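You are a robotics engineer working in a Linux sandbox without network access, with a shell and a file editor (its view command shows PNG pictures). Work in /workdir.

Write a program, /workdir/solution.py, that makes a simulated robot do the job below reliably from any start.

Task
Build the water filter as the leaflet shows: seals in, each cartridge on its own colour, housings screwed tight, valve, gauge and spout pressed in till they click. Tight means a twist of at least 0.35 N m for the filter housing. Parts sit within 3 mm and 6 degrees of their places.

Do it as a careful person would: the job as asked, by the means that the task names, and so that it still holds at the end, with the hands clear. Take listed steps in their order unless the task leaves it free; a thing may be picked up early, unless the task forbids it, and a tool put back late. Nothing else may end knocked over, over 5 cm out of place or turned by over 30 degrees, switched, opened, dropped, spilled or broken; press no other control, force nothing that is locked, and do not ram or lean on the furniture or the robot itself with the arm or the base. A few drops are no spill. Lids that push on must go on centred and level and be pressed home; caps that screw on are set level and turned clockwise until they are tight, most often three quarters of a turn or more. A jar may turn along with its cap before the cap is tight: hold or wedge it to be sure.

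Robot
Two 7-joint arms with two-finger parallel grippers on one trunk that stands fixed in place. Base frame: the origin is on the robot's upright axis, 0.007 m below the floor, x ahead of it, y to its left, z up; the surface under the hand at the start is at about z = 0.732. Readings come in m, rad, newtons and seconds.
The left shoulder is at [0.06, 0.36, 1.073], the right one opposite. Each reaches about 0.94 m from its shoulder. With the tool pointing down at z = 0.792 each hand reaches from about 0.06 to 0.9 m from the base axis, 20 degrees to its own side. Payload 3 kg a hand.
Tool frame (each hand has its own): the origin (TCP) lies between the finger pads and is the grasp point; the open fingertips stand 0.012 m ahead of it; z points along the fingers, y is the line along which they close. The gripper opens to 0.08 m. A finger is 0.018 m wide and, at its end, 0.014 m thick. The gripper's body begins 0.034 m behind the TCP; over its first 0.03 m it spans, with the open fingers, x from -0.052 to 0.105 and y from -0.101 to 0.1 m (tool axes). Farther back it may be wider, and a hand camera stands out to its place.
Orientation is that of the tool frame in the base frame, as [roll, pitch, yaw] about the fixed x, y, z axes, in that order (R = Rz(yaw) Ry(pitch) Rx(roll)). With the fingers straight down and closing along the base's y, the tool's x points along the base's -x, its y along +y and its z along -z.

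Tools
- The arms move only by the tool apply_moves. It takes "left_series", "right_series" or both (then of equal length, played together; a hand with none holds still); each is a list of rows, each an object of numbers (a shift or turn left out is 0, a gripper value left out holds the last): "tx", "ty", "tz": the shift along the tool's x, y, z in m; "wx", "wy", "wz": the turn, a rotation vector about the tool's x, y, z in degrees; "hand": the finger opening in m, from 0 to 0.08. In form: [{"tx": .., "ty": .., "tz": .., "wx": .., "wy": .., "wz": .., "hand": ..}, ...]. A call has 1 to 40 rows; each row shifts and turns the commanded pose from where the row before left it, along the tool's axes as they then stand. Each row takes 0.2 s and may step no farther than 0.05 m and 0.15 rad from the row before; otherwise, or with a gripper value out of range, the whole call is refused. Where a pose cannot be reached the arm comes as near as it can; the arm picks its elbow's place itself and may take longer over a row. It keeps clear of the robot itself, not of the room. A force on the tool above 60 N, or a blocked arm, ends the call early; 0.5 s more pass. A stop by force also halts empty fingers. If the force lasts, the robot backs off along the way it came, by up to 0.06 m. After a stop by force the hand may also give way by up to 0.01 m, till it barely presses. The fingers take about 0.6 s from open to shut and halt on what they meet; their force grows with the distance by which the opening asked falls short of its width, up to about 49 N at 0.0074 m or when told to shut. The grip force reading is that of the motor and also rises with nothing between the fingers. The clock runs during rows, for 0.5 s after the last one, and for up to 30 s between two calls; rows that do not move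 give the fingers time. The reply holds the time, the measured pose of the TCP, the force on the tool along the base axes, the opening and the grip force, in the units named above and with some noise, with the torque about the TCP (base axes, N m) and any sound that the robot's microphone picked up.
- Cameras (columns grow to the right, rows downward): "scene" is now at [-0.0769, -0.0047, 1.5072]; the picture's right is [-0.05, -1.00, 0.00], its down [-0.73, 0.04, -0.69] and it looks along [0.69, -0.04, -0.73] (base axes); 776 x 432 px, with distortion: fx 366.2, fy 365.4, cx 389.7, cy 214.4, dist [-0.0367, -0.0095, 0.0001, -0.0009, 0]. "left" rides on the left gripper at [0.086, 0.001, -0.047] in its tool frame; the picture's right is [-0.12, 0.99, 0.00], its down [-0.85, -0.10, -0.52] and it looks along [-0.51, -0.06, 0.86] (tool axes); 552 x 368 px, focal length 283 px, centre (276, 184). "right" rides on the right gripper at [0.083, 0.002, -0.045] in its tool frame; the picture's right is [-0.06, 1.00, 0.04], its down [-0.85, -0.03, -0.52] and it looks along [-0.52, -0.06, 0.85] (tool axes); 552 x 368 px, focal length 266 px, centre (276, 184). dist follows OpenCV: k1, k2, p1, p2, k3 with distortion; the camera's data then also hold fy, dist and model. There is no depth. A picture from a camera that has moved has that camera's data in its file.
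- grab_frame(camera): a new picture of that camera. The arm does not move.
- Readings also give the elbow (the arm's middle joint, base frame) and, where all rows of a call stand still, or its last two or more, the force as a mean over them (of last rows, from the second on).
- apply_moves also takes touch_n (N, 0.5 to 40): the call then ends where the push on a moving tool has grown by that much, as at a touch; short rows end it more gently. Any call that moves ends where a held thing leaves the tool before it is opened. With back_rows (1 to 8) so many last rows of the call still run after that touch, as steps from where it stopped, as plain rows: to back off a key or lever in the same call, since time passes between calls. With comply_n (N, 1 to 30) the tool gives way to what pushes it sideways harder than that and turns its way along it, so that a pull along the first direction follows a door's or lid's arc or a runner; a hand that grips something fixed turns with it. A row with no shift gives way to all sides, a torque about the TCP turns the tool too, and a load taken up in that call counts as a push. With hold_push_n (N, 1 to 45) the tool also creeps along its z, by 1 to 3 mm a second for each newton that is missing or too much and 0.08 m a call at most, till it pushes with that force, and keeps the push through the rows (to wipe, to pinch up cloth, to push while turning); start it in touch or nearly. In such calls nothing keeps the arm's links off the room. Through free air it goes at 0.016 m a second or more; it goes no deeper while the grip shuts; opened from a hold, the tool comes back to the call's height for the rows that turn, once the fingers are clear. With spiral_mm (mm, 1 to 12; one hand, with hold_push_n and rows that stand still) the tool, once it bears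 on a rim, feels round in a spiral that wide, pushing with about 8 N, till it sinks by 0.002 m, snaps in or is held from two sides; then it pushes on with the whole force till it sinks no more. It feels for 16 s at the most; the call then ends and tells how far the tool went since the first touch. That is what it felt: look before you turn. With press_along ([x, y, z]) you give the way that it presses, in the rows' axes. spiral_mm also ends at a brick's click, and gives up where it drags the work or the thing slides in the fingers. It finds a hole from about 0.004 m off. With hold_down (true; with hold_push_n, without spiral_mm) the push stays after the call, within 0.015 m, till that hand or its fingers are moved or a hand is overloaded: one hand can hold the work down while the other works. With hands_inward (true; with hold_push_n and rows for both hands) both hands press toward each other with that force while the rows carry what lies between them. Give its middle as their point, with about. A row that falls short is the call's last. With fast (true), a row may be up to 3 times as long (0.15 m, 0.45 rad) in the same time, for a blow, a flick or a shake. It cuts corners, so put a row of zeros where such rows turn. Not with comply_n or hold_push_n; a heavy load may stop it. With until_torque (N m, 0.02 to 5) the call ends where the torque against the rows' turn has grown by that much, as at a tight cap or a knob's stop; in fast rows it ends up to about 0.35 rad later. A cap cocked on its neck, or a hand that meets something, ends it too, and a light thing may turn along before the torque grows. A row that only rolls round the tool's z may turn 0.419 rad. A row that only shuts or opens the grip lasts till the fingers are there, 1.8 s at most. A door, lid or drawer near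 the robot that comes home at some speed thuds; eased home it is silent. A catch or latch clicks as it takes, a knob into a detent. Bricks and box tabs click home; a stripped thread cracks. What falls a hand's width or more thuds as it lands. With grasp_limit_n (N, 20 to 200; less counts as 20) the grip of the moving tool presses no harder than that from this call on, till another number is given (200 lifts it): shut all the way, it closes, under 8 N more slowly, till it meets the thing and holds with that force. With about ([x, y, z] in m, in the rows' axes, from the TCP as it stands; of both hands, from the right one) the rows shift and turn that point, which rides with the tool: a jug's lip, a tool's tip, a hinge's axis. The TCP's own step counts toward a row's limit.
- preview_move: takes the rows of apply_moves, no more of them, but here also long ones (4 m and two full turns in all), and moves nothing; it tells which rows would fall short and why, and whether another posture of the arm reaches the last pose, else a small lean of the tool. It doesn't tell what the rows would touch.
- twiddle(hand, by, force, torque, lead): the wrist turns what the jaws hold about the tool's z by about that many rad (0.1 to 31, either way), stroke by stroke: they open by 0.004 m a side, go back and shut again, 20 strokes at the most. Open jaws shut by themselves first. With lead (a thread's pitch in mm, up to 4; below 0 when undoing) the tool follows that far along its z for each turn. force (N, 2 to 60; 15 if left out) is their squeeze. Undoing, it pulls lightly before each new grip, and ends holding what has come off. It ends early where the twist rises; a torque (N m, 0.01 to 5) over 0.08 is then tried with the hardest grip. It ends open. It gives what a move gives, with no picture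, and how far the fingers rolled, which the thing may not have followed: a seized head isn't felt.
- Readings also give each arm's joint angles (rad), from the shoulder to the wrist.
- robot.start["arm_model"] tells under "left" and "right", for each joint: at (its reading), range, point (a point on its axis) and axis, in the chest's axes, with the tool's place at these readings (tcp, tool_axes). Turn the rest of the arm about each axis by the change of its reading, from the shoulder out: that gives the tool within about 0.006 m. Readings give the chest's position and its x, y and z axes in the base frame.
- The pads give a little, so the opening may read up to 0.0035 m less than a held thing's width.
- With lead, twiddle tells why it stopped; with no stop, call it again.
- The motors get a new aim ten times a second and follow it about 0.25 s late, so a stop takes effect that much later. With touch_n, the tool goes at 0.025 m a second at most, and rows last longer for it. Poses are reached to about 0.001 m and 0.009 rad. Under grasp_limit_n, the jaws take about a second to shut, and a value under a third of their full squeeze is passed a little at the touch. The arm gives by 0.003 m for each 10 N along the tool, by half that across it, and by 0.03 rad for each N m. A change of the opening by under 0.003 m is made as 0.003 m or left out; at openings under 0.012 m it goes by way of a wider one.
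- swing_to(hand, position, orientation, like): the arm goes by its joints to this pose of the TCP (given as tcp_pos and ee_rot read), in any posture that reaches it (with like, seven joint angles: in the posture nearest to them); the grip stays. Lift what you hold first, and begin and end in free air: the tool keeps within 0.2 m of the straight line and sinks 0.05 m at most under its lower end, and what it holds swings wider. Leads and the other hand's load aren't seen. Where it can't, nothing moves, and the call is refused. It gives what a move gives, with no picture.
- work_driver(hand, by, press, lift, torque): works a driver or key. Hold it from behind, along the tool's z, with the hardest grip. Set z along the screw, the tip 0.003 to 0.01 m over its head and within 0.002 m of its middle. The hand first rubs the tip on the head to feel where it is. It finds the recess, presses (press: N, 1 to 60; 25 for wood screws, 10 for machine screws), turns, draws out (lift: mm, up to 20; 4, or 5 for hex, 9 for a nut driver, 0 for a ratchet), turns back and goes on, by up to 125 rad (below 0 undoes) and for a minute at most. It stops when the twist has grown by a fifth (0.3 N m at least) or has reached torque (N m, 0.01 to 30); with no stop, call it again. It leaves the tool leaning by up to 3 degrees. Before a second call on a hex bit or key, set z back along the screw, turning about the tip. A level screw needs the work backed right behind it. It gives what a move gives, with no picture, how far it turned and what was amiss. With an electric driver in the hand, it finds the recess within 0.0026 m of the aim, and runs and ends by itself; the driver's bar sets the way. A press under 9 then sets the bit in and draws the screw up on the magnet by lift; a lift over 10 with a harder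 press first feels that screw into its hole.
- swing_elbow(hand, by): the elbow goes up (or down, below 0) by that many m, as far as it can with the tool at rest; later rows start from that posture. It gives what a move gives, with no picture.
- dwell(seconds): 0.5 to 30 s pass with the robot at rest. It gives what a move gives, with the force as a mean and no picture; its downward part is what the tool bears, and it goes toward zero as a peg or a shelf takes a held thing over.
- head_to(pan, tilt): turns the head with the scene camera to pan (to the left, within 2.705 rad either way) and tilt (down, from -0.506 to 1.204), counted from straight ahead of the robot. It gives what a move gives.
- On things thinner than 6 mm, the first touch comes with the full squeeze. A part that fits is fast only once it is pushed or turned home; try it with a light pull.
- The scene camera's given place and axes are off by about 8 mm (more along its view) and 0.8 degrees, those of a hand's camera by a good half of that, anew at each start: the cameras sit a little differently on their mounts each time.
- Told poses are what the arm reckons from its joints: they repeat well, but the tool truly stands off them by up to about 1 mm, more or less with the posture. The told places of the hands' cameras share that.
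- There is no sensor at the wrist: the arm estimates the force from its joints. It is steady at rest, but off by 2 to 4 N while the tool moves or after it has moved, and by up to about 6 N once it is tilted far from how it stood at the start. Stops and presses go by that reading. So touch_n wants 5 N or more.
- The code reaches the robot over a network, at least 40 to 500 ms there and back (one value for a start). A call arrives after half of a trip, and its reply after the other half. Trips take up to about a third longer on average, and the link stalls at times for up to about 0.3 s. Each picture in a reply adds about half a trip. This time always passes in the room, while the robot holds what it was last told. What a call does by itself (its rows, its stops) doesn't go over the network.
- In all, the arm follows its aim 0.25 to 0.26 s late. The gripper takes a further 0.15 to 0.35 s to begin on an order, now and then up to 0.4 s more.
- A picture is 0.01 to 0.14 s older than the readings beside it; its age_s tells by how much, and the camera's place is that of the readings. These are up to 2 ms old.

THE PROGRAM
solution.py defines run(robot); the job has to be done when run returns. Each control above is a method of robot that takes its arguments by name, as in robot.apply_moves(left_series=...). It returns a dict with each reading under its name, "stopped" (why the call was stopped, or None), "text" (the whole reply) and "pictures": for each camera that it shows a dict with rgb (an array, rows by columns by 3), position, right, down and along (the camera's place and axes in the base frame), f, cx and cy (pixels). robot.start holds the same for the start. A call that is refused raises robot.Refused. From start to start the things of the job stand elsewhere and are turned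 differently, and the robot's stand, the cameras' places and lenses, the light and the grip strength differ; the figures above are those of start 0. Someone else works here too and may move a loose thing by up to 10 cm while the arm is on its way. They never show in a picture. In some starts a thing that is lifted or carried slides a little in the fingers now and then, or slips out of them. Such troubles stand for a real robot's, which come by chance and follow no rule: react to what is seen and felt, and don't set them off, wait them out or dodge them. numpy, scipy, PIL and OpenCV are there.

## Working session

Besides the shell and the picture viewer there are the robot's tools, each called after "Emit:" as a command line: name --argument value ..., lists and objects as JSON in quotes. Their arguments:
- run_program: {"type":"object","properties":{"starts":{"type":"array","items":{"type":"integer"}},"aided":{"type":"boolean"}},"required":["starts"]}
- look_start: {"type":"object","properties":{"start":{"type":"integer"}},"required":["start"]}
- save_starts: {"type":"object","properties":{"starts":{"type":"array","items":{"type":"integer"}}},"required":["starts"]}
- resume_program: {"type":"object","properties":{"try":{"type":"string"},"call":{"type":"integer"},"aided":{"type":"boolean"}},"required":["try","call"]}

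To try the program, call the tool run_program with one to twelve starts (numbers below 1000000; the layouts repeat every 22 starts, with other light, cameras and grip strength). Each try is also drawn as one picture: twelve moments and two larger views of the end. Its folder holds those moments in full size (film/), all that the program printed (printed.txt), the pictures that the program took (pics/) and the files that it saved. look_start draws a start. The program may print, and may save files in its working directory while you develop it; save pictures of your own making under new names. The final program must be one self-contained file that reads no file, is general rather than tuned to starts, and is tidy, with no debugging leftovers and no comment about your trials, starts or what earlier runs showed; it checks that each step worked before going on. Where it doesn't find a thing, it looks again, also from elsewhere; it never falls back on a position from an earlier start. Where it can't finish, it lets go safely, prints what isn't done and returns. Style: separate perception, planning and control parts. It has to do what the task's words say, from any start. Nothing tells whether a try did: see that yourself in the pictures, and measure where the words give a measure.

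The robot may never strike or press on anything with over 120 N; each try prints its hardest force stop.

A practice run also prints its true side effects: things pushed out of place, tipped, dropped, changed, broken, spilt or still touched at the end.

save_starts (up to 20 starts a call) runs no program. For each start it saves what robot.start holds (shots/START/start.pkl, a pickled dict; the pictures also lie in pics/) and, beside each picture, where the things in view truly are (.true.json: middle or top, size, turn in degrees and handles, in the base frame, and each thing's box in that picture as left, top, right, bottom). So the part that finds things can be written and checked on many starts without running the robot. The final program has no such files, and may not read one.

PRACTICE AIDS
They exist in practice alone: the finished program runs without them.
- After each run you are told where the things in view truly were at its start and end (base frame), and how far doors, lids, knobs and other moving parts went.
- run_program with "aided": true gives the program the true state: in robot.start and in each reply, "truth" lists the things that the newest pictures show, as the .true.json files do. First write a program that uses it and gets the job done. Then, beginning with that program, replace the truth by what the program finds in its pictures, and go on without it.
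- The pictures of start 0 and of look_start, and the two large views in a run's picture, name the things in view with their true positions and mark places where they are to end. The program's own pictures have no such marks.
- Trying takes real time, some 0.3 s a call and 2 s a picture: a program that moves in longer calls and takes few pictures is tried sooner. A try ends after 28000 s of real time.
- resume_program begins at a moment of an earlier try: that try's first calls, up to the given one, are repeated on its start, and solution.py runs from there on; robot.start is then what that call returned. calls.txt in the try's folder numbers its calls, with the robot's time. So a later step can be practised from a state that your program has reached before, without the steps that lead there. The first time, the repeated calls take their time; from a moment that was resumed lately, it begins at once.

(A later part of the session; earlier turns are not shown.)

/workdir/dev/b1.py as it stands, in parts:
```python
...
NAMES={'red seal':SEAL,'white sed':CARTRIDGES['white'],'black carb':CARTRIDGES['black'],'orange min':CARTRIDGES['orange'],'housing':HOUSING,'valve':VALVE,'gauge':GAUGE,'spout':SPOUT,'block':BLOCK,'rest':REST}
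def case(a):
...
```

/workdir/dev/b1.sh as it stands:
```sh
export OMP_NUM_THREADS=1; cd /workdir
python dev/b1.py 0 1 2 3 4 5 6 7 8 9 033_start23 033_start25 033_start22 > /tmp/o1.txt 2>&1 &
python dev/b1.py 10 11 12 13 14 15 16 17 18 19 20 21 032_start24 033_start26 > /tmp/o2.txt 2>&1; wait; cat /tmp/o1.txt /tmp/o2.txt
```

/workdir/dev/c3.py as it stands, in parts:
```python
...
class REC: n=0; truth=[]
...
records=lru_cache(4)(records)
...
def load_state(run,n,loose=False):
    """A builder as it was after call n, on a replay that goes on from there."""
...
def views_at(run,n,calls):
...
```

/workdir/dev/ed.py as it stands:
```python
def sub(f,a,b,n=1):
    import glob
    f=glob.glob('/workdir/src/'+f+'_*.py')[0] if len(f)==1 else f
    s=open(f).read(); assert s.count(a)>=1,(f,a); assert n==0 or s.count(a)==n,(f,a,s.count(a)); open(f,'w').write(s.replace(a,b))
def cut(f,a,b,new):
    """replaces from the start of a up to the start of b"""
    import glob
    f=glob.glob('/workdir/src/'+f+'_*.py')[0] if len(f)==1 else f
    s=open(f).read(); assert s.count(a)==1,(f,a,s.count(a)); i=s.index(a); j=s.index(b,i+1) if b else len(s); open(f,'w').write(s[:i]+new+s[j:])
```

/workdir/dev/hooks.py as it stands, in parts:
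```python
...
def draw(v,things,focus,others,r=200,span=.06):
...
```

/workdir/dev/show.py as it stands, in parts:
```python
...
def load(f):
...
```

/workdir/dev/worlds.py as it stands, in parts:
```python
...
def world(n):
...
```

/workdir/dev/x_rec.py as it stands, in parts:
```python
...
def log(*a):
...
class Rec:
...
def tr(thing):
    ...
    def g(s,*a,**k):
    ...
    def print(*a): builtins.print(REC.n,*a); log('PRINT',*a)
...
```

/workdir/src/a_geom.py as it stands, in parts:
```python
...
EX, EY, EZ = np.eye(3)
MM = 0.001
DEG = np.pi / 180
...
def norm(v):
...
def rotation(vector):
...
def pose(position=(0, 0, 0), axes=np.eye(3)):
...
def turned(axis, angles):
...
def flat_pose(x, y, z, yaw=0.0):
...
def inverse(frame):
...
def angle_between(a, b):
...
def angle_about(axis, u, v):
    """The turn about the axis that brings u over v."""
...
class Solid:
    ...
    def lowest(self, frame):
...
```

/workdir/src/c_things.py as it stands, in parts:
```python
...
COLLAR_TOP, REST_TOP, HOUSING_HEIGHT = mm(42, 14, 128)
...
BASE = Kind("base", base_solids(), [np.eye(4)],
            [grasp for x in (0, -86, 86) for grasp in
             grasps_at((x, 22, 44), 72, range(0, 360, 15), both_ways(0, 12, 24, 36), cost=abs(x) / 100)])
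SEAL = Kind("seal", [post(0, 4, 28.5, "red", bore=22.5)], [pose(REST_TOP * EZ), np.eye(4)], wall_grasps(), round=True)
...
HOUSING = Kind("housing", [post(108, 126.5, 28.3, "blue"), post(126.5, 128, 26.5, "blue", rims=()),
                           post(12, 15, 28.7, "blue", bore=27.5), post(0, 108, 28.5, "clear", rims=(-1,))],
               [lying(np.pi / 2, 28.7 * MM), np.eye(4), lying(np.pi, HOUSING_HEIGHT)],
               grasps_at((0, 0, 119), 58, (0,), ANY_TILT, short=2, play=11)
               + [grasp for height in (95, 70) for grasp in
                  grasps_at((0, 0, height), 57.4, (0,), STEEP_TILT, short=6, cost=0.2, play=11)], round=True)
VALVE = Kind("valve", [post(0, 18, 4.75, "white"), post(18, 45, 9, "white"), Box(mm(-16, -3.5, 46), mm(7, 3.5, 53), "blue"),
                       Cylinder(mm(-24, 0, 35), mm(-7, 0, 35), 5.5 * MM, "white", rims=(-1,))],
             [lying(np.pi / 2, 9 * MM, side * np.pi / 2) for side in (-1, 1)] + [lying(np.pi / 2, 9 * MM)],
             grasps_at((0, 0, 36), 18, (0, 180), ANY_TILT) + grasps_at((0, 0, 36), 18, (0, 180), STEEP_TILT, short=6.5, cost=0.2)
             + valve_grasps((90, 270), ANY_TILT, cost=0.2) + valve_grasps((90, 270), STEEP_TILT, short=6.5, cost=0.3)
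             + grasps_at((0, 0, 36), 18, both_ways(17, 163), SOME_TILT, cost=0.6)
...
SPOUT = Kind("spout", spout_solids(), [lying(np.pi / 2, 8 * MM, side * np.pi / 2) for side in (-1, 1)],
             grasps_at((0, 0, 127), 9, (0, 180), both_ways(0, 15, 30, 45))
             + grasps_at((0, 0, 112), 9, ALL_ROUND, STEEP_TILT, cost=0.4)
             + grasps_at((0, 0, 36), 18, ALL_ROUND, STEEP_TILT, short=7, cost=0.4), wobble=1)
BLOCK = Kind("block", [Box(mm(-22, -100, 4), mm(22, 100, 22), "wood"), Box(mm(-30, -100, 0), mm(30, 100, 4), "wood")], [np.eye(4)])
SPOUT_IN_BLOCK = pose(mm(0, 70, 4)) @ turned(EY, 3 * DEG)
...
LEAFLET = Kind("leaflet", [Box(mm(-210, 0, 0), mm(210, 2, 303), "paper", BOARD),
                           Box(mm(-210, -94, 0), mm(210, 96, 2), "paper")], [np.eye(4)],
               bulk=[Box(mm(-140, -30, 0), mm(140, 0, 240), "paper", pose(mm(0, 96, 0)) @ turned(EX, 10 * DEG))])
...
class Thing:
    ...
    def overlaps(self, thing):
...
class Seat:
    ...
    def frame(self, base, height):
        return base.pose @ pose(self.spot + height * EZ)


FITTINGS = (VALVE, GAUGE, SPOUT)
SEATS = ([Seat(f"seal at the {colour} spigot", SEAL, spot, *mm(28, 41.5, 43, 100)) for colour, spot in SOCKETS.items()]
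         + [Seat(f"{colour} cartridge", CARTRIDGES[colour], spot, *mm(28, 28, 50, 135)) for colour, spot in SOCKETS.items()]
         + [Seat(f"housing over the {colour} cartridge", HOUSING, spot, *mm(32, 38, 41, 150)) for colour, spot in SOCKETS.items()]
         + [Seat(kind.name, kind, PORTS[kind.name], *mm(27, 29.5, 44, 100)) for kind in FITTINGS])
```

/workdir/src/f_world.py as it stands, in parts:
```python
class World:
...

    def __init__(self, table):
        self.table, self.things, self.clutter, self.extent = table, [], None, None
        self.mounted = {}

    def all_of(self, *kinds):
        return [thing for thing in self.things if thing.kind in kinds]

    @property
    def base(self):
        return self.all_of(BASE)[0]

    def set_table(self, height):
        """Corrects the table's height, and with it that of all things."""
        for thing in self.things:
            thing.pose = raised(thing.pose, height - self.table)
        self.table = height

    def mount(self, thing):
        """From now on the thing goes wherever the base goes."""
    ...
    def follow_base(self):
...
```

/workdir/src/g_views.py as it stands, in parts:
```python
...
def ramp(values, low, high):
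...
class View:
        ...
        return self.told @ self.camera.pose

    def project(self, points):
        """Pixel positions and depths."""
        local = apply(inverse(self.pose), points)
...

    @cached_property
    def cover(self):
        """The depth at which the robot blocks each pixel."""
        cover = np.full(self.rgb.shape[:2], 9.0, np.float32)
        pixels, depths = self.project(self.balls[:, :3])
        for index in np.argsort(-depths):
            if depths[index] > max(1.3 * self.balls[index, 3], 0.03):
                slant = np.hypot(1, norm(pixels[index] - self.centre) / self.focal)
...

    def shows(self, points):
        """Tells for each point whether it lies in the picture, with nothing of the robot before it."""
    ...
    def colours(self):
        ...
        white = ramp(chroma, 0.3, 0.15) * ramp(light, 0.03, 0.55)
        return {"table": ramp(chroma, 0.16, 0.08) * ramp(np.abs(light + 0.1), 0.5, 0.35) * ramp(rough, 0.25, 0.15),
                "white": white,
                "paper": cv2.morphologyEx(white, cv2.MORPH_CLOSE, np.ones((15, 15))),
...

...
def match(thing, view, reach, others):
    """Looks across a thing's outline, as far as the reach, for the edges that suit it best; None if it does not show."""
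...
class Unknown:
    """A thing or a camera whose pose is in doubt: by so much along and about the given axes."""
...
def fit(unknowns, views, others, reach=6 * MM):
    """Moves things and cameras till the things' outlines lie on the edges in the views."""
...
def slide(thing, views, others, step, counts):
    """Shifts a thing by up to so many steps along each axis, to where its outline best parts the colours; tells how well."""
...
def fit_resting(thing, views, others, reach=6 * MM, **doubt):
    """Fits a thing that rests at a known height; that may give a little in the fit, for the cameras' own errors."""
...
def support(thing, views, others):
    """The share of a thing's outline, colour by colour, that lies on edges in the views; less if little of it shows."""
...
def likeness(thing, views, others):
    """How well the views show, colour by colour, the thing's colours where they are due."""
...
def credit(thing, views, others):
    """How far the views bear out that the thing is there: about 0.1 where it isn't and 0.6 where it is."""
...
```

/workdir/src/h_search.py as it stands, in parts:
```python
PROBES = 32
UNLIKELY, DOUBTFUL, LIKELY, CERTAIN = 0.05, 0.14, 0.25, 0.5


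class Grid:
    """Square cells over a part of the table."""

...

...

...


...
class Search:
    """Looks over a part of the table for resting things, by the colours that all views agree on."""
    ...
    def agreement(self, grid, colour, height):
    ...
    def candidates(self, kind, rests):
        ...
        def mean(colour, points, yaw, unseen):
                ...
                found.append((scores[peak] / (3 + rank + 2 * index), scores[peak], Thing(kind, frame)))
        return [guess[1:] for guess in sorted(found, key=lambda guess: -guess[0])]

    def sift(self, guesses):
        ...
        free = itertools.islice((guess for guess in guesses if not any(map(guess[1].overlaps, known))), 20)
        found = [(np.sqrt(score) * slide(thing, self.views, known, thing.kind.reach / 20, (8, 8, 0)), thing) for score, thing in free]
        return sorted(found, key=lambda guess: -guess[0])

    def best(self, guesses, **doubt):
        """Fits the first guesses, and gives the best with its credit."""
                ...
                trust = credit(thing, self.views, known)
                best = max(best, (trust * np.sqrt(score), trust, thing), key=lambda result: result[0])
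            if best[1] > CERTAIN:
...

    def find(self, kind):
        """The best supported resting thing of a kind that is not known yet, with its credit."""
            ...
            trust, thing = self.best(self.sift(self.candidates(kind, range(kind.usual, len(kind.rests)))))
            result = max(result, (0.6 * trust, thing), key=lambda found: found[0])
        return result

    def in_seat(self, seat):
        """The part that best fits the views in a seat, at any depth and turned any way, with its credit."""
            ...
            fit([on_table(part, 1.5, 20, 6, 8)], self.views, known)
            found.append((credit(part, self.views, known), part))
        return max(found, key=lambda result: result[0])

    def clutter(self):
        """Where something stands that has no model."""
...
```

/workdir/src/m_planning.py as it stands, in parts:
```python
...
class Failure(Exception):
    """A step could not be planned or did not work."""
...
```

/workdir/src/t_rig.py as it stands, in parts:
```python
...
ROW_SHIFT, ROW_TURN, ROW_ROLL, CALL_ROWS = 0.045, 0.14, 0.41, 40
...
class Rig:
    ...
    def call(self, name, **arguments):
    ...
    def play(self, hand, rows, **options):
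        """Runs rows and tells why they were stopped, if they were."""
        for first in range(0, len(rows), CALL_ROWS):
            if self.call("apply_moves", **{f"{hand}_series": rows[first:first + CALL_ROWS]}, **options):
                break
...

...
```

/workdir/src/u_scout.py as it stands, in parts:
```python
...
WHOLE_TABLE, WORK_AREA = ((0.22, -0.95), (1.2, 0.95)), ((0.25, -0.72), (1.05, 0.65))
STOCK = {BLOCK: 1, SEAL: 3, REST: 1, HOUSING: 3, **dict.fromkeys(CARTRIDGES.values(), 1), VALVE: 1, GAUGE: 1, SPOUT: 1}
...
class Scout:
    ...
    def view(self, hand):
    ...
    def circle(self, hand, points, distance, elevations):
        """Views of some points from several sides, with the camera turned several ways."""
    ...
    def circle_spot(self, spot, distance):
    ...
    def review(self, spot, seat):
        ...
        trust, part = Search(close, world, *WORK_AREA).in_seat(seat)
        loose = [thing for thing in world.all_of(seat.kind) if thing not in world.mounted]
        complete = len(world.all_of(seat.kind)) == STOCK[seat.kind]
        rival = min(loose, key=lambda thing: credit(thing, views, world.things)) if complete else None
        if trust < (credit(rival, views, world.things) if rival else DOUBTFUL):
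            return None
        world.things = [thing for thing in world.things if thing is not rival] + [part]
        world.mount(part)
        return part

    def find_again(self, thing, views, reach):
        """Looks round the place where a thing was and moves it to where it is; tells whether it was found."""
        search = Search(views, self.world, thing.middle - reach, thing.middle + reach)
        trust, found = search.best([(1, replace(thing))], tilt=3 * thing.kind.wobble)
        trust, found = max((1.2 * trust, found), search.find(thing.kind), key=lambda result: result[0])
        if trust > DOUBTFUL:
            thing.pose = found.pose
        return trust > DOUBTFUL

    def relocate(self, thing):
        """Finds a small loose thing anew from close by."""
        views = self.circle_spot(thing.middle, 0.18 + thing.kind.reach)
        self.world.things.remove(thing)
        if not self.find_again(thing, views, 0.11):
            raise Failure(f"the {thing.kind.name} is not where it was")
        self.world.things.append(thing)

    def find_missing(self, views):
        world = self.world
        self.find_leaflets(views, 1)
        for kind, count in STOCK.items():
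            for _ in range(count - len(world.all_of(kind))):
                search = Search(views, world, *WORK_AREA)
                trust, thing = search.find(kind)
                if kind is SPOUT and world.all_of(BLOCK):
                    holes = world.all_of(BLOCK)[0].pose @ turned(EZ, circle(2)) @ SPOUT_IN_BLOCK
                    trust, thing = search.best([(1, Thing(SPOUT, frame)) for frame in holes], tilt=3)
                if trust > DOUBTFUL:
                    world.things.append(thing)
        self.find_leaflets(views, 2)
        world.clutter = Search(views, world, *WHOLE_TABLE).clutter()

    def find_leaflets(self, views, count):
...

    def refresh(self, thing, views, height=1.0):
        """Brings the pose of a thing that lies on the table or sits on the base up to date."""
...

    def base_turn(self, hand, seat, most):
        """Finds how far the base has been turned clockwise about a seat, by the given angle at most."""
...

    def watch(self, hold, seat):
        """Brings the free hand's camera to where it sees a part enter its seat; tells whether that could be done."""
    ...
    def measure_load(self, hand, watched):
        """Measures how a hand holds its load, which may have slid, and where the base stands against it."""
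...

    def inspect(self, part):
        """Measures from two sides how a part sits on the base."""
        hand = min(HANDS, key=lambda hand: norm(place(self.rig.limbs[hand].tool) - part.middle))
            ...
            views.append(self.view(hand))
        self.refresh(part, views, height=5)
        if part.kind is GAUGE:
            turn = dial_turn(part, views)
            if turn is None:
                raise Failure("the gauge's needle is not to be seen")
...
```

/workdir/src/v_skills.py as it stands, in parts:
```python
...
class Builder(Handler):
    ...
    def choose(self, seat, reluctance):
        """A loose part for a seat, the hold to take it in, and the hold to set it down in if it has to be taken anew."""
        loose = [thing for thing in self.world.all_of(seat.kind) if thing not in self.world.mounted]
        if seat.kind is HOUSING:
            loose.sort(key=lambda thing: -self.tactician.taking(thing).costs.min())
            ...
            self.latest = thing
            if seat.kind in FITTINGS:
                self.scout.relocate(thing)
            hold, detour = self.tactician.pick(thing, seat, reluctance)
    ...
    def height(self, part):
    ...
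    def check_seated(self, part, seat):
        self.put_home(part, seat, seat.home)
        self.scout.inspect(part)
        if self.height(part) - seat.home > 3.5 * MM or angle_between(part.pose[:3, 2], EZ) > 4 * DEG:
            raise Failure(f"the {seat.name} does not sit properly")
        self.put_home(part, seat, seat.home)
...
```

```bash
cd /workdir && export OMP_NUM_THREADS=1; cat > /tmp/t5.py <<'E'
import sys; B=sys.argv[1:]; sys.argv=sys.argv[:1]
exec(open('/workdir/dev/b1.py').read())
rows=[]
for a,nm in zip(B[::2],B[1::2]):
    sc,V,T=case(a); sc.find_missing(V); w=sc.world; k=NAMES[nm]
    ts=[t for t in T if nm in t['name']]; t=max(ts,key=lambda t:min([norm(g.middle-t['centre']) for g in w.all_of(k)],default=0)); c=np.array(t['centre']); print(a,t,[g.middle for g in w.all_of(k)])
    th=Thing(k,flat_pose(*c[:2],w.table,t['yaw']*DEG)@k.rests[0])
    if k is HOUSING:
        th=max([Thing(k,flat_pose(*c[:2],w.table,y)@k.rests[0 if t['tilt']>45 else 1]) for y in circle(36)],key=lambda x:credit(x,V,w.things))
    oth=[g for g in w.things if not g.overlaps(th) or g.kind is not k]; print('overlaps',[g.kind.name for g in w.things if th.overlaps(g)])
    fit_resting(th,V,oth); vs=[v for v in V if v.shows(c)][:5]; print(['%.2f/%.2f'%(support(th,[v],oth),likeness(th,[v],oth)) for v in vs],credit(th,V,oth))
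    ims=[draw(v,[th],c,oth,130,.1) for v in vs]; rows.append(np.hstack(ims+[ims[0]*0]*(5-len(ims))))
cv2.imwrite('dev/a.png',np.vstack(rows))
E
python /tmp/t5.py 5 'white sed' 14 'white sed' 032_start24 'white sed' 6 housing
```

```text
5 {'name': 'white sediment cartridge', 'centre': [0.781, 0.202, 0.781], 'size': [0.04, 0.038, 0.1], 'yaw': -83.0, 'tilt': 0, 'foot_top_z': [0.731, 0.831]} [array([0.85, 0.43, 0.75])]
overlaps []
['0.50/0.92', '0.47/0.59', '0.20/0.03'] 0.23160900105743354
14 {'name': 'white sediment cartridge', 'centre': [0.647, 0.204, 0.785], 'size': [0.04, 0.038, 0.1], 'yaw': -59.0, 'tilt': 0, 'foot_top_z': [0.735, 0.835]} [array([0.86, 0.42, 0.75])]
overlaps []
['0.14/0.55', '0.35/0.49', '0.33/0.39', '0.57/0.53'] 0.1917486044029272
032_start24 {'name': 'white sediment cartridge', 'centre': [0.55, 0.43, 0.784], 'size': [0.04, 0.038, 0.1], 'yaw': -177.0, 'tilt': 0, 'foot_top_z': [0.734, 0.834]} [array([0.55, 0.43, 0.78])]
overlaps ['white cartridge']
['0.51/0.52', '0.57/0.48', '0.33/0.28', '0.53/0.55', '0.40/0.22'] 0.1964187785053576
6 {'name': 'filter housing', 'centre': [0.583, -0.555, 0.746], 'size': [0.058, 0.057, 0.128], 'yaw': -104.0, 'tilt': 90, 'foot_top_z': [0.718, 0.774]} [array([ 0.39, -0.31,  0.75]), array([ 0.46, -0.18,  0.75])]
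overlaps []
['0.37/0.98'] 0.34890466090335615
```

View /workdir/dev/a.png

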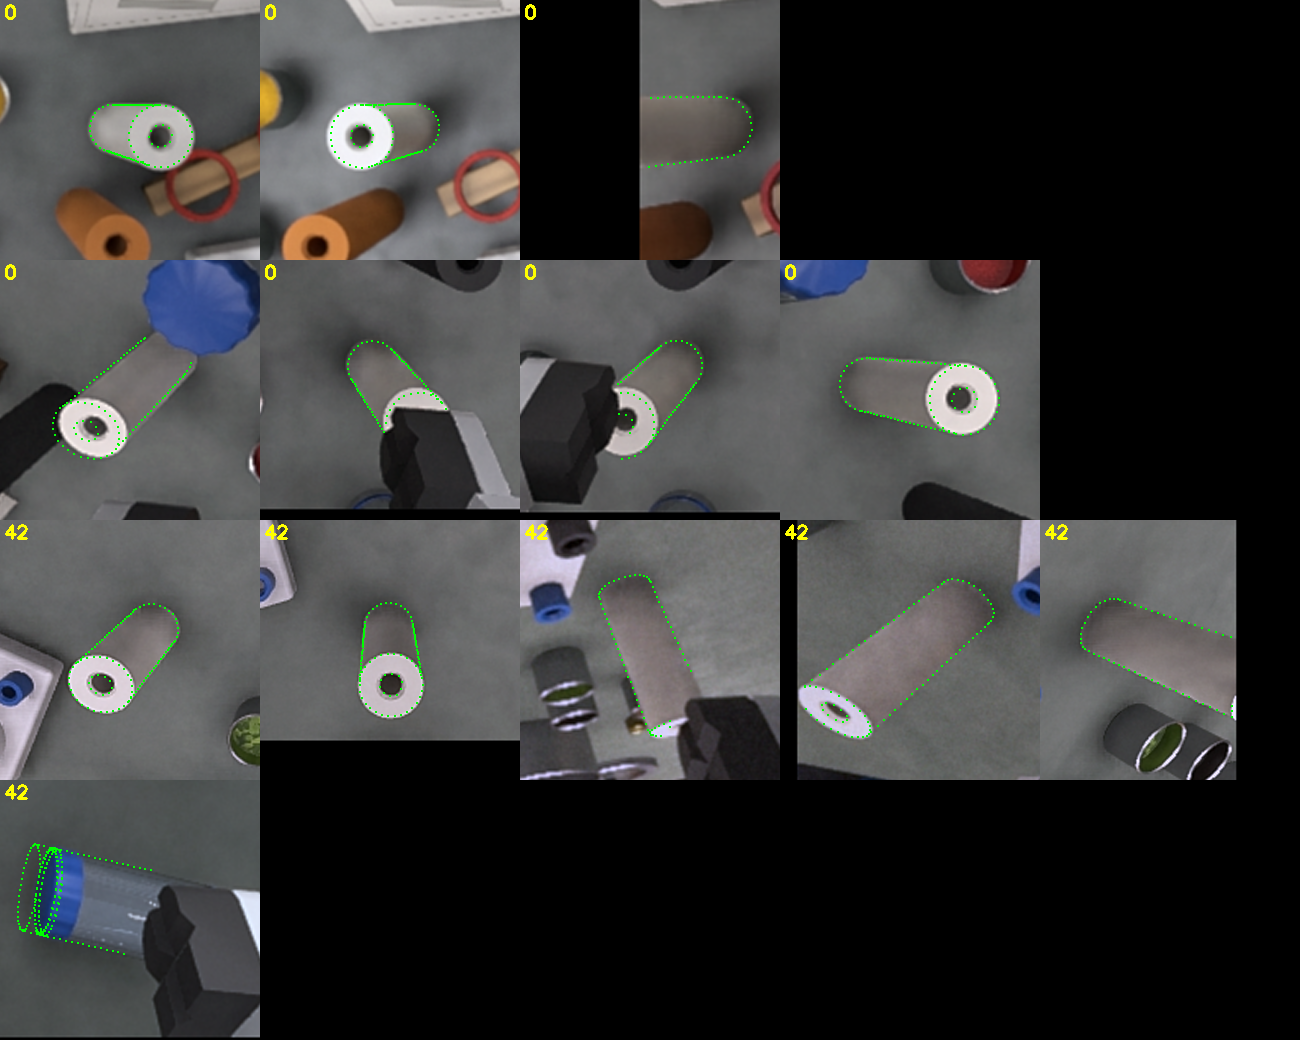

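```bash
cd /workdir/dev && export OMP_NUM_THREADS=1; python - <<'E'
from ed import *
sub('g','''        return {"table": ramp(chroma''','''        shaded = ramp(chroma, 0.25, 0.15) * ramp(light, -0.45, -0.2) * ramp(cv2.blur(warm, (3, 3)), 0.025, 0.075)
        return {"table": ramp(chroma''')
sub('g','"white": white,','"white": np.maximum(white, 0.45 * shaded),')
sub('h','''        found = [(np.sqrt(score) * slide(thing, self.views, known, thing.kind.reach / 20, (8, 8, 0)), thing) for score, thing in free]
        return sorted(found, key=lambda guess: -guess[0])''','''        found = [(score if thing.kind is LEAFLET else score ** 0.5 * slide(thing, self.views, known, thing.kind.reach / 20, (8, 8, 0)),
                  thing) for score, thing in free]
        return sorted(found, key=first, reverse=True)''')
sub('h','''    def in_seat(self, seat):''','''    def patches(self, kind, count):
        """The points in space round which the views agree best on a kind's most telling colour."""
        grid, balls = Grid(self.low, self.high, 3 * MM), kind.mark.balls()
        size = (balls[:, :3].std(0).max() + balls[:, 3].mean() / 2) / grid.step
        volume = np.dstack([self.agreement(grid, kind.mark.colour, self.world.table + level * grid.step)[..., 0] for level in range(34)])
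        volume = ndimage.gaussian_filter(volume ** 2, size, mode="constant") - ndimage.gaussian_filter(volume ** 2, 2 * size)
        peaks = np.argwhere((volume == ndimage.maximum_filter(volume, 9)) & (volume > 0.1 * volume.max()))
        return [(*grid.low, self.world.table) + grid.step * peak for peak in peaks[np.argsort(-volume[tuple(peaks.T)])[:count]]]

    def tumbled(self, kind):
        """The best supported thing of a kind in any pose, lying on or leaning against something, with its credit."""
        known, guesses, found = self.world.things, [], [(0.0, None)]
        turns = pose(np.zeros(3), Rotation.random(150 if kind.round else 600, random_state=0).as_matrix())
        for point, turn in itertools.product(self.patches(kind, 2), turns):
            thing = Thing(kind, pose(point) @ turn @ pose(-kind.mark.balls()[:, :3].mean(0)))
            if -8 * MM < kind.lowest(thing.pose) - self.world.table < COLLAR_TOP + 8 * MM:
                guesses.append((slide(thing, self.views, known, kind.reach / 14, (2, 2, 2)), thing))
        for _, thing in sorted(guesses, key=first, reverse=True)[:20]:
            for share in (0.2, 0.1):
                fit([Unknown(thing, 5, 20)], self.views, known, share * kind.reach)
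            if kind.lowest(thing.pose) > self.world.table - 3 * MM and not any(map(thing.overlaps, known)):
                found.append((credit(thing, self.views, known), thing))
        return max(found, key=first)

    def in_seat(self, seat):''')
sub('c','''    @cached_property
    def grain(self):''','''    @cached_property
    def mark(self):
        """The solid whose colour tells most."""
        return min(self.solids, key=lambda solid: solid.colour == "white")

    @cached_property
    def grain(self):''')
sub('h','class Grid:','''def first(pair):
    return pair[0]


class Grid:''')
for f in 'hu':
    sub(f,'key=lambda result: result[0]','key=first',0)
sub('h','key=lambda found: found[0]','key=first')
sub('h','sorted(found, key=lambda guess: -guess[0])]','sorted(found, key=first, reverse=True)]')
sub('t','''        for first in range(0, len(rows), CALL_ROWS):
            if self.call("apply_moves", **{f"{hand}_series": rows[first:first + CALL_ROWS]}''','''        for start in range(0, len(rows), CALL_ROWS):
            if self.call("apply_moves", **{f"{hand}_series": rows[start:start + CALL_ROWS]}''')
cut('u','''        self.find_leaflets(views, 1)''','''    def refresh(''','''        self.find_leaflets(views, CERTAIN)
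        for kind, count in STOCK.items():
            for _ in range(count - len(world.all_of(kind))):
                search = Search(views, world, *WORK_AREA)
                trust, thing = search.find(kind)
                if kind is SPOUT and world.all_of(BLOCK):
                    holes = world.all_of(BLOCK)[0].pose @ turned(EZ, circle(2)) @ SPOUT_IN_BLOCK
                    trust, thing = max((0.8 * trust, thing), search.best([(1, Thing(SPOUT, frame)) for frame in holes], tilt=3), key=first)
                if trust > DOUBTFUL:
                    world.things.append(thing)
        self.find_leaflets(views, LIKELY)
        world.clutter = Search(views, world, *WHOLE_TABLE).clutter()

    def find_leaflets(self, views, least):
        """Finds the first leaflet, and the second if it has the least credit."""
        for needed in (LIKELY, least)[len(self.world.all_of(LEAFLET)):]:
            trust, leaflet = Search(views, self.world, *WHOLE_TABLE).find(LEAFLET)
            if trust > needed:
                self.world.things.append(leaflet)

''')
sub('h','0.05, 0.14, 0.25, 0.5','0.05, 0.14, 0.28, 0.5')
E
grep -n "first" ../src/*.py | grep -v "first_hit\|key=first\|\"\"\"" ; grep -n "^def pose" -A12 ../src/a_geom.py | head -16; cd ..; cat > /tmp/t6.py <<'E'
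import sys; B=sys.argv[1:]; sys.argv=sys.argv[:1]
exec(open('/workdir/dev/b1.py').read())
rows=[]
for run,n,calls,k in (('033_start23',670,(667,669),VALVE),('033_start23',712,range(678,687),VALVE),('033_start23',712,range(710,718),VALVE),('033_start26',290,range(259,268),SEAL)):
    b,V=views_at(run,n,calls); w=b.world; w.things=[t for t in w.things if t.kind is not k or k is SEAL and t in w.mounted]
    ts=[t for v in V for t in v.truth if k.name in t['name'] and t['tilt']>5]; c=np.array(ts[0]['centre']); t0=time.time()
    s=Search(V,w,c-.11,c+.11); print([v.n for v in V],c,s.patches(k,3)); tr_,th=s.tumbled(k); REC.truth=ts; print('%.2f'%tr_,tr(th),'mytilt %.0f'%(angle_between(th.pose[:3,2],EZ)/DEG),'t %.0f'%(time.time()-t0),'resting %.2f'%s.find(k)[0])
    ims=[draw(v,[th],c,w.things,130,.05) for v in V[:4]]; rows.append(np.hstack(ims+[ims[0]*0]*(4-len(ims))))
cv2.imwrite('dev/a.png',np.vstack(rows))
E
python /tmp/t6.py
```

```text
../src/a_geom.py:272:            along, first, second = np.roll(np.eye(3), -axis, axis=0)
../src/a_geom.py:273:            points.append((a * first + b * second) * self.half + centres(self.half[axis], step)[:, None] * along)
../src/b_models.py:80:    def turn_pair(self, first, u, v):
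../src/b_models.py:82:        a, b = self.axes[first], self.axes[first + 1]
../src/f_world.py:65:                first = hit < depth[near]
../src/f_world.py:66:                depth[near[first]], colour[near[first]] = hit[first], COLOURS.index(solid.colour)
../src/g_views.py:230:        self.owner, self.first, self.change = owner, owner.pose, np.zeros(6)
../src/g_views.py:245:        self.owner.pose = self.frame @ pose(self.change[:3], rotation(self.change[3:])) @ inverse(self.frame) @ self.first
../src/h_search.py:7:def first(pair):
68:def pose(position=(0, 0, 0), axes=np.eye(3)):
69-    position = np.asarray(position, float)
70-    result = np.zeros(np.broadcast_shapes(position.shape[:-1], axes.shape[:-2]) + (4, 4))
71-    result[..., :3, :3], result[..., :3, 3], result[..., 3, 3] = axes, position, 1
72-    return result
73-
74-
75:def pose_from_axes(position, axes):
76-    """A pose from a position and three roughly orthogonal unit axes."""
77-    return pose(position, Rotation.from_matrix(np.transpose(axes)).as_matrix())
78-
79-
80-def turned(axis, angles):
81-    return pose(axes=about(axis, angles))
82-
83-
[667, 669] [0.43 0.02 0.77] [array([0.43, 0.03, 0.78])]
0.66 TE [-0.8  -2.07  1.03] yaw -150.0 tilt 22 mytilt 20 t 4 resting 0.00
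[682, 684, 686] [0.44 0.04 0.76] [array([0.44, 0.06, 0.75]), array([0.47, 0.12, 0.76]), array([0.43, 0.04, 0.75])]
0.29 TE [ 8.32 -2.1   0.22] yaw 139.0 tilt 113 mytilt 113 t 13 resting 0.00
[712, 714, 716] [0.44 0.04 0.76] [array([0.47, 0.13, 0.77]), array([0.44, 0.06, 0.76]), array([0.49, 0.11, 0.75])]
0.38 TE [ 0.31 -0.26  2.3 ] yaw 139.0 tilt 113 mytilt 104 t 13 resting 0.00
[259, 261, 263, 265] [ 0.81 -0.07  0.75] [array([ 0.81, -0.08,  0.75])]
0.71 TE [-0.13 -1.39 -1.23] yaw -180.0 tilt 28 mytilt 149 t 3 resting 0.11
```

View /workdir/dev/a.png

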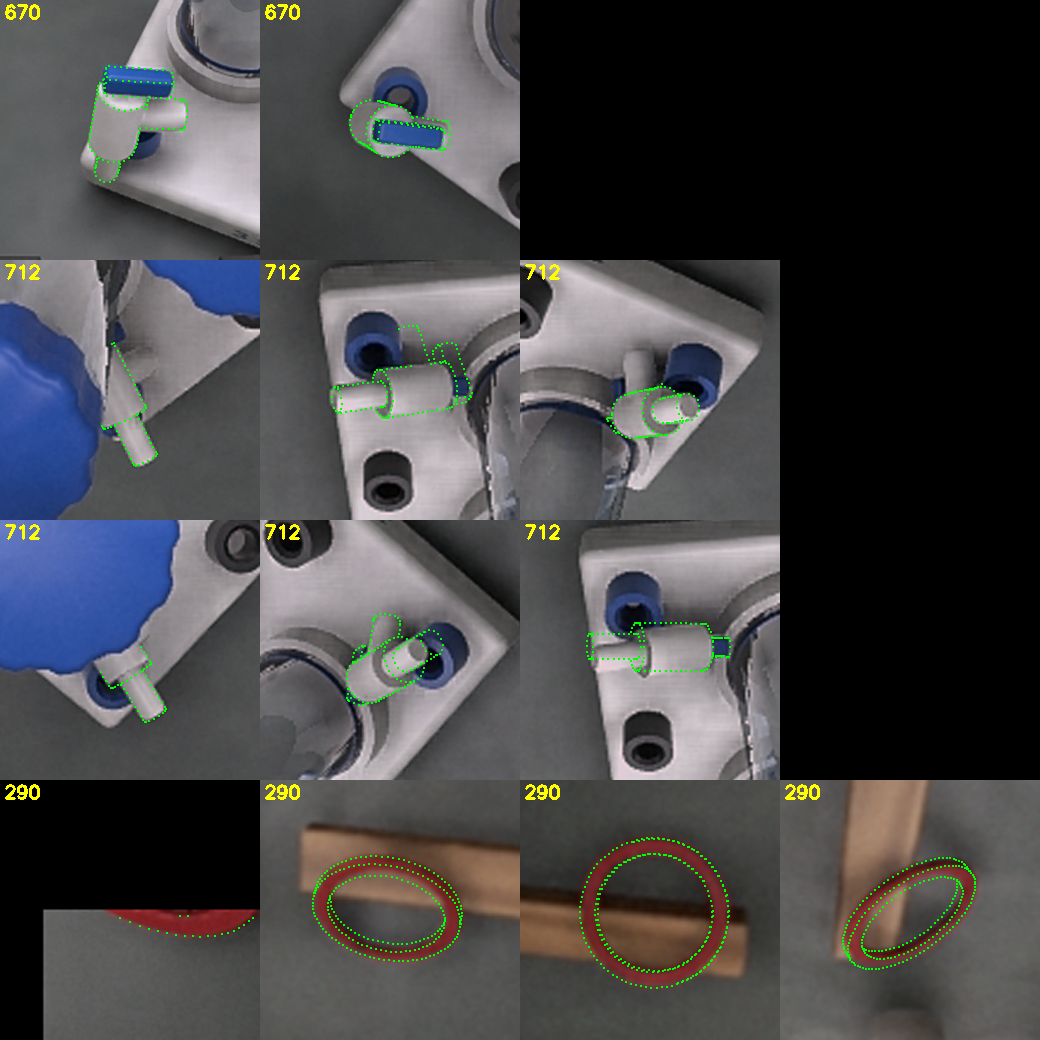

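```bash
cd /workdir/dev && export OMP_NUM_THREADS=1; grep -h -B2 "relocate" ../runs/03[23]_*/log.txt | grep found | awk '{print $2,$3}' | sort | uniq | tr '\n' ';'; python - <<'E'
from ed import *
for f in 'hu': sub(f,'key=first','key=score_of',0)
sub('h','def first(pair):','def score_of(pair):')
cut('h','''    def tumbled(self, kind):''','''    def in_seat''','''    def settle(self, things):
        """Fits guesses that may lie any way, and gives the best with its credit."""
        known, found = self.world.things, [(0.0, None)]
        for thing in things:
            for share in (0.2, 0.1):
                fit([Unknown(thing, 5, 20)], self.views, known, share * thing.kind.reach)
            if thing.kind.lowest(thing.pose) > self.world.table - 3 * MM and not any(map(thing.overlaps, known)):
                found.append((credit(thing, self.views, known), thing))
        return max(found, key=score_of)

    def tumbled(self, kind):
        """The best supported thing of a kind in any pose, lying on or leaning against something, with its credit."""
        turns, guesses = pose(axes=Rotation.random(200 if kind.round else 600, random_state=0).as_matrix()), []
        if len(kind.solids) == 1:
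            turns = turns[turns[:, 2, 2] > 0]
        for point, turn in itertools.product(self.patches(kind, 2), turns):
            thing = Thing(kind, pose(point) @ turn @ pose(-kind.mark.balls()[:, :3].mean(0)))
            if -8 * MM < kind.lowest(thing.pose) - self.world.table < COLLAR_TOP + 8 * MM:
                guesses.append((slide(thing, self.views, self.world.things, kind.reach / 14, (2, 2, 2)), thing))
        trust, best = self.settle(thing for _, thing in sorted(guesses, key=score_of, reverse=True)[:20])
        shakes = pose(kind.middle, rotation(np.random.default_rng(0).normal(0, (0.15, 0.15, 0.6), (12, 3)))) @ pose(-kind.middle)
        return max((trust, best), self.settle(Thing(kind, best.pose @ shake) for shake in shakes if best), key=score_of)

''')
sub('h','''            found.append((credit(part, self.views, known), part))''','''            found.append((credit(part, self.views, known) * (kind is SEAL or seat.holds(self.world.base, part)), part))''')
sub('c','''        return base.pose @ pose(self.spot + height * EZ)
''','''        return base.pose @ pose(self.spot + height * EZ)

    def holds(self, base, part):
        """Tells whether a part stands upright in this seat, at whatever depth."""
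        miss = inverse(self.frame(base, 0)) @ part.pose
        return norm(miss[:2, 3]) < 3.2 * MM and angle_between(miss[:3, 2], EZ) < 6 * DEG
''')
sub('f','''    @property
    def base(self):''','''    def loose(self, kind):
        return [thing for thing in self.all_of(kind) if thing not in self.mounted]

    def forget(self, thing):
        self.things = [known for known in self.things if known is not thing]

    @property
    def base(self):''')
cut('u','''        loose = [thing for thing in world.all_of(seat.kind)''','''    def find_missing''','''        complete = len(world.all_of(seat.kind)) == STOCK[seat.kind]
        rival = min(world.loose(seat.kind), key=lambda thing: credit(thing, views, world.things)) if complete else None
        if trust < (credit(rival, views, world.things) if rival else DOUBTFUL):
            return self.track_down(seat.kind, views, spot)
        world.forget(rival)
        world.things.append(part)
        world.mount(part)
        return part

    def track_down(self, kind, views, spot):
        """Makes sure from close by of the loose things of a kind, and looks round a spot and elsewhere for one that is missing."""
        world = self.world
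        for thing in world.loose(kind):
            if credit(thing, views, world.things) < CERTAIN:
                self.relocate(thing)
        for point in [(*spot[:2], world.table), *Search(views, world, *WORK_AREA).patches(kind, 3)]:
            if len(world.all_of(kind)) < STOCK[kind]:
                self.relocate(Thing(kind, flat_pose(*point[:2], world.table, 0.0) @ kind.rests[0]))

    def find_again(self, thing, views, reach):
        """Looks round the place where a thing was and moves it to where it is; tells whether it was found."""
        search, kind = Search(views, self.world, thing.middle - reach, thing.middle + reach), thing.kind
        trust, found = search.best([(1, replace(thing))], tilt=3 * kind.wobble)
        trust, found = max((1.2 * trust, found), search.find(kind), key=score_of)
        if trust < 0.8 * CERTAIN and kind not in (BASE, SPOUT):
            odd_trust, odd = search.tumbled(kind)
            trust, found = max((trust, found), (0.75 * odd_trust, odd), key=score_of)
        there = trust > (DOUBTFUL if kind is SPOUT else 0.75 * LIKELY)
        thing.pose = found.pose if there else thing.pose
        return there

    def relocate(self, thing):
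        """Finds a loose part anew from close by, or forgets it; tells whether it was found."""
        views = self.circle_spot(thing.middle, 0.18 + thing.kind.reach)
        self.world.forget(thing)
        there = self.find_again(thing, views, 0.11)
        if there:
            self.world.things.append(thing)
        return there

''')
cut('u','''    def base_turn(''','''    def watch(''','''    def base_turn(self, hands, seat, most):
        """Finds how far the base has been turned clockwise about a seat, by the given angle at most; zero if it is hidden."""
        world, views, before = self.world, [self.view(hand) for hand in hands], self.world.base.pose

        def try_out(frame):
            world.base.pose = frame
            world.follow_base()
            return credit(world.base, views, world.things), frame

        angles = np.arange(0, max(most, 0) + 2 * DEG, 1.5 * DEG)
        trust, frame = max(map(try_out, before @ pose(seat.spot) @ turned(EZ, -angles) @ pose(-seat.spot)), key=score_of)
        try_out(frame if trust > 0.7 * DOUBTFUL else before)
        if trust > 0.7 * DOUBTFUL:
            self.refresh(world.base, views)
        return angle_about(EZ, world.base.pose[:3, 0], before[:3, 0])

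''')
sub('u','''    def inspect(self, part):
        """Measures from two sides how a part sits on the base."""''','''    def inspect(self, part, seat):
        """Measures from two sides how a part sits in its seat."""''')
sub('u','''        self.refresh(part, views, height=5)
''','''        self.refresh(part, views, height=5)
        if not seat.holds(self.world.base, part):
            raise Failure(f"the {seat.name} stands askew")
''')
sub('v','self.scout.inspect(part)','self.scout.inspect(part, seat)',2)
sub('v','''        if self.height(part) - seat.home > 3.5 * MM or angle_between(part.pose[:3, 2], EZ) > 4 * DEG:
            raise Failure(f"the {seat.name} does not sit properly")''','''        if self.height(part) - seat.home > 3.5 * MM:
            raise Failure(f"the {seat.name} sits too high")''')
cut('v','''        loose = [thing for thing in self.world.all_of(seat.kind)''','''        if seat.kind is HOUSING:''','''        loose = self.world.loose(seat.kind)
''')
sub('v','''            if seat.kind in FITTINGS:
                self.scout.relocate(thing)''','''            if seat.kind in FITTINGS and not self.scout.relocate(thing):
                raise Failure(f"the {seat.name} is not where it was")''')
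E
cat > b2.py <<'E'
"""b2.py RUN...: measure_load on all recorded occasions; error of the load against the base"""
exec(open('/workdir/dev/c3.py').read())
import re
E={}
for run in A:
    R=records(run); n=0; calls=[]
    for l in open(glob.glob(f'/workdir/runs/{run}*/log.txt')[0]):
        m=re.match(r'(\d+) ',l); n=int(m[1]) if m else n
        if 'load slid' in l: calls.append(n)
    for n in calls:
        if os.environ.get('ONLY') and str(n) not in os.environ['ONLY'].split(','): continue
        watched=R[n-1][0]=='grab_frame'; b=load_state(run,n-1-watched); hand=R[n][1]['camera']; l=b.rig.limbs[hand]; w=b.world
        try: V=b.scout.measure_load(hand,watched)
        except Failure as f: print(run,n,f); continue
        REC.truth=R[n][2]['truth']+(R[n-1][2]['truth'] if watched else [])
        g=lambda t: np.array([float(x) for x in tr(t).split('[')[1].split(']')[0].split()]) if tr(t) else np.zeros(3)
        e=g(l.load)-g(w.base); E.setdefault(l.load.kind.name.split()[-1],[]).append(norm(e[:2]))
        if norm(e[:2])>1.8: print(run,n,l.load.kind.name,'rel',e,'load',g(l.load),np.array([[support(t,[v],w.things) for v in V] for t in (l.load,w.base)]).ravel())
for k,v in E.items(): print(k,len(v),np.percentile(v,(50,90,100)))
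E
cd ..; (python dev/b2.py 033_start22 033_start23 > /tmp/o1.txt 2>&1 &) ; python dev/b2.py 033_start25 032_start24; sleep 5; cat /tmp/o1.txt
```

```text
gauge 0.39;gauge 0.54;gauge 0.55;gauge 0.61;spout 0.05;spout 0.17;spout 0.23;spout 0.24;valve 0.39;valve 0.42;valve 0.43;valve 0.44;valve 0.53;valve 0.54;valve 0.55;valve 0.56;valve 0.58;valve 0.59;033_start25 97 seal rel [-0.77  5.75  2.92] load [-0.29  6.41  3.97] [0.34 0.56 0.74 0.75]
033_start25 100 seal rel [-0.8   5.28  2.93] load [-0.21  5.91  3.98] [0.37 0.55 0.75 0.78]
033_start25 196 white cartridge rel [1.48 1.04 0.14] load [0.94 1.45 1.19] [0.4  0.44 0.82 0.76]
032_start24 51 seal rel [-1.06  2.78  0.05] load [-1.09  2.32  0.27] [0.5  0.57 0.7  0.75]
032_start24 54 seal rel [-1.12  2.5  -0.99] load [-1.09  1.97 -0.77] [0.6  0.55 0.72 0.7 ]
032_start24 83 seal rel [ 1.74  1.03 -0.67] load [ 0.56  1.48 -0.45] [0.61 0.53 0.69 0.7 ]
032_start24 117 seal rel [-1.32  1.4  -1.27] load [-0.97  1.91 -1.05] [0.46 0.51 0.65 0.63]
seal 15 [1.32 4.39 5.8 ]
cartridge 13 [0.91 1.56 1.81]
housing 13 [1.2  1.58 1.61]
valve 6 [0.76 1.09 1.26]
gauge 4 [0.42 0.87 1.03]
spout 6 [1.09 1.48 1.62]
033_start22 133 seal rel [1.67 1.41 0.7 ] load [1.92 2.07 1.35] [0.38 0.68 0.67 0.8 ]
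033_start23 85 seal rel [0.74 2.18 0.11] load [1.45 1.48 1.36] [0.52 0.59 0.75 0.74]
033_start23 275 housing rel [-0.78  1.87 -0.58] load [-1.51  2.04  0.67] [0.3  0.59 0.78 0.14]
033_start23 653 valve rel [-3.36 -5.26  5.4 ] load [ 0.23 -1.95  6.65] [0.   0.57 0.45 0.18]
033_start23 658 valve rel [-4.43 -4.33 -0.72] load [-1.23 -1.02  0.53] [0.16 0.62 0.46 0.19]
033_start23 661 valve rel [-5.55 -3.9  -1.8 ] load [-2.15 -0.9  -0.55] [0.   0.53 0.46 0.17]
seal 16 [0.87 1.85 2.3 ]
cartridge 12 [0.91 1.26 1.45]
housing 17 [1.18 1.69 2.03]
valve 6 [3.73 6.51 6.78]
gauge 2 [0.9  0.99 1.01]
spout 3 [1.11 1.51 1.61]
```

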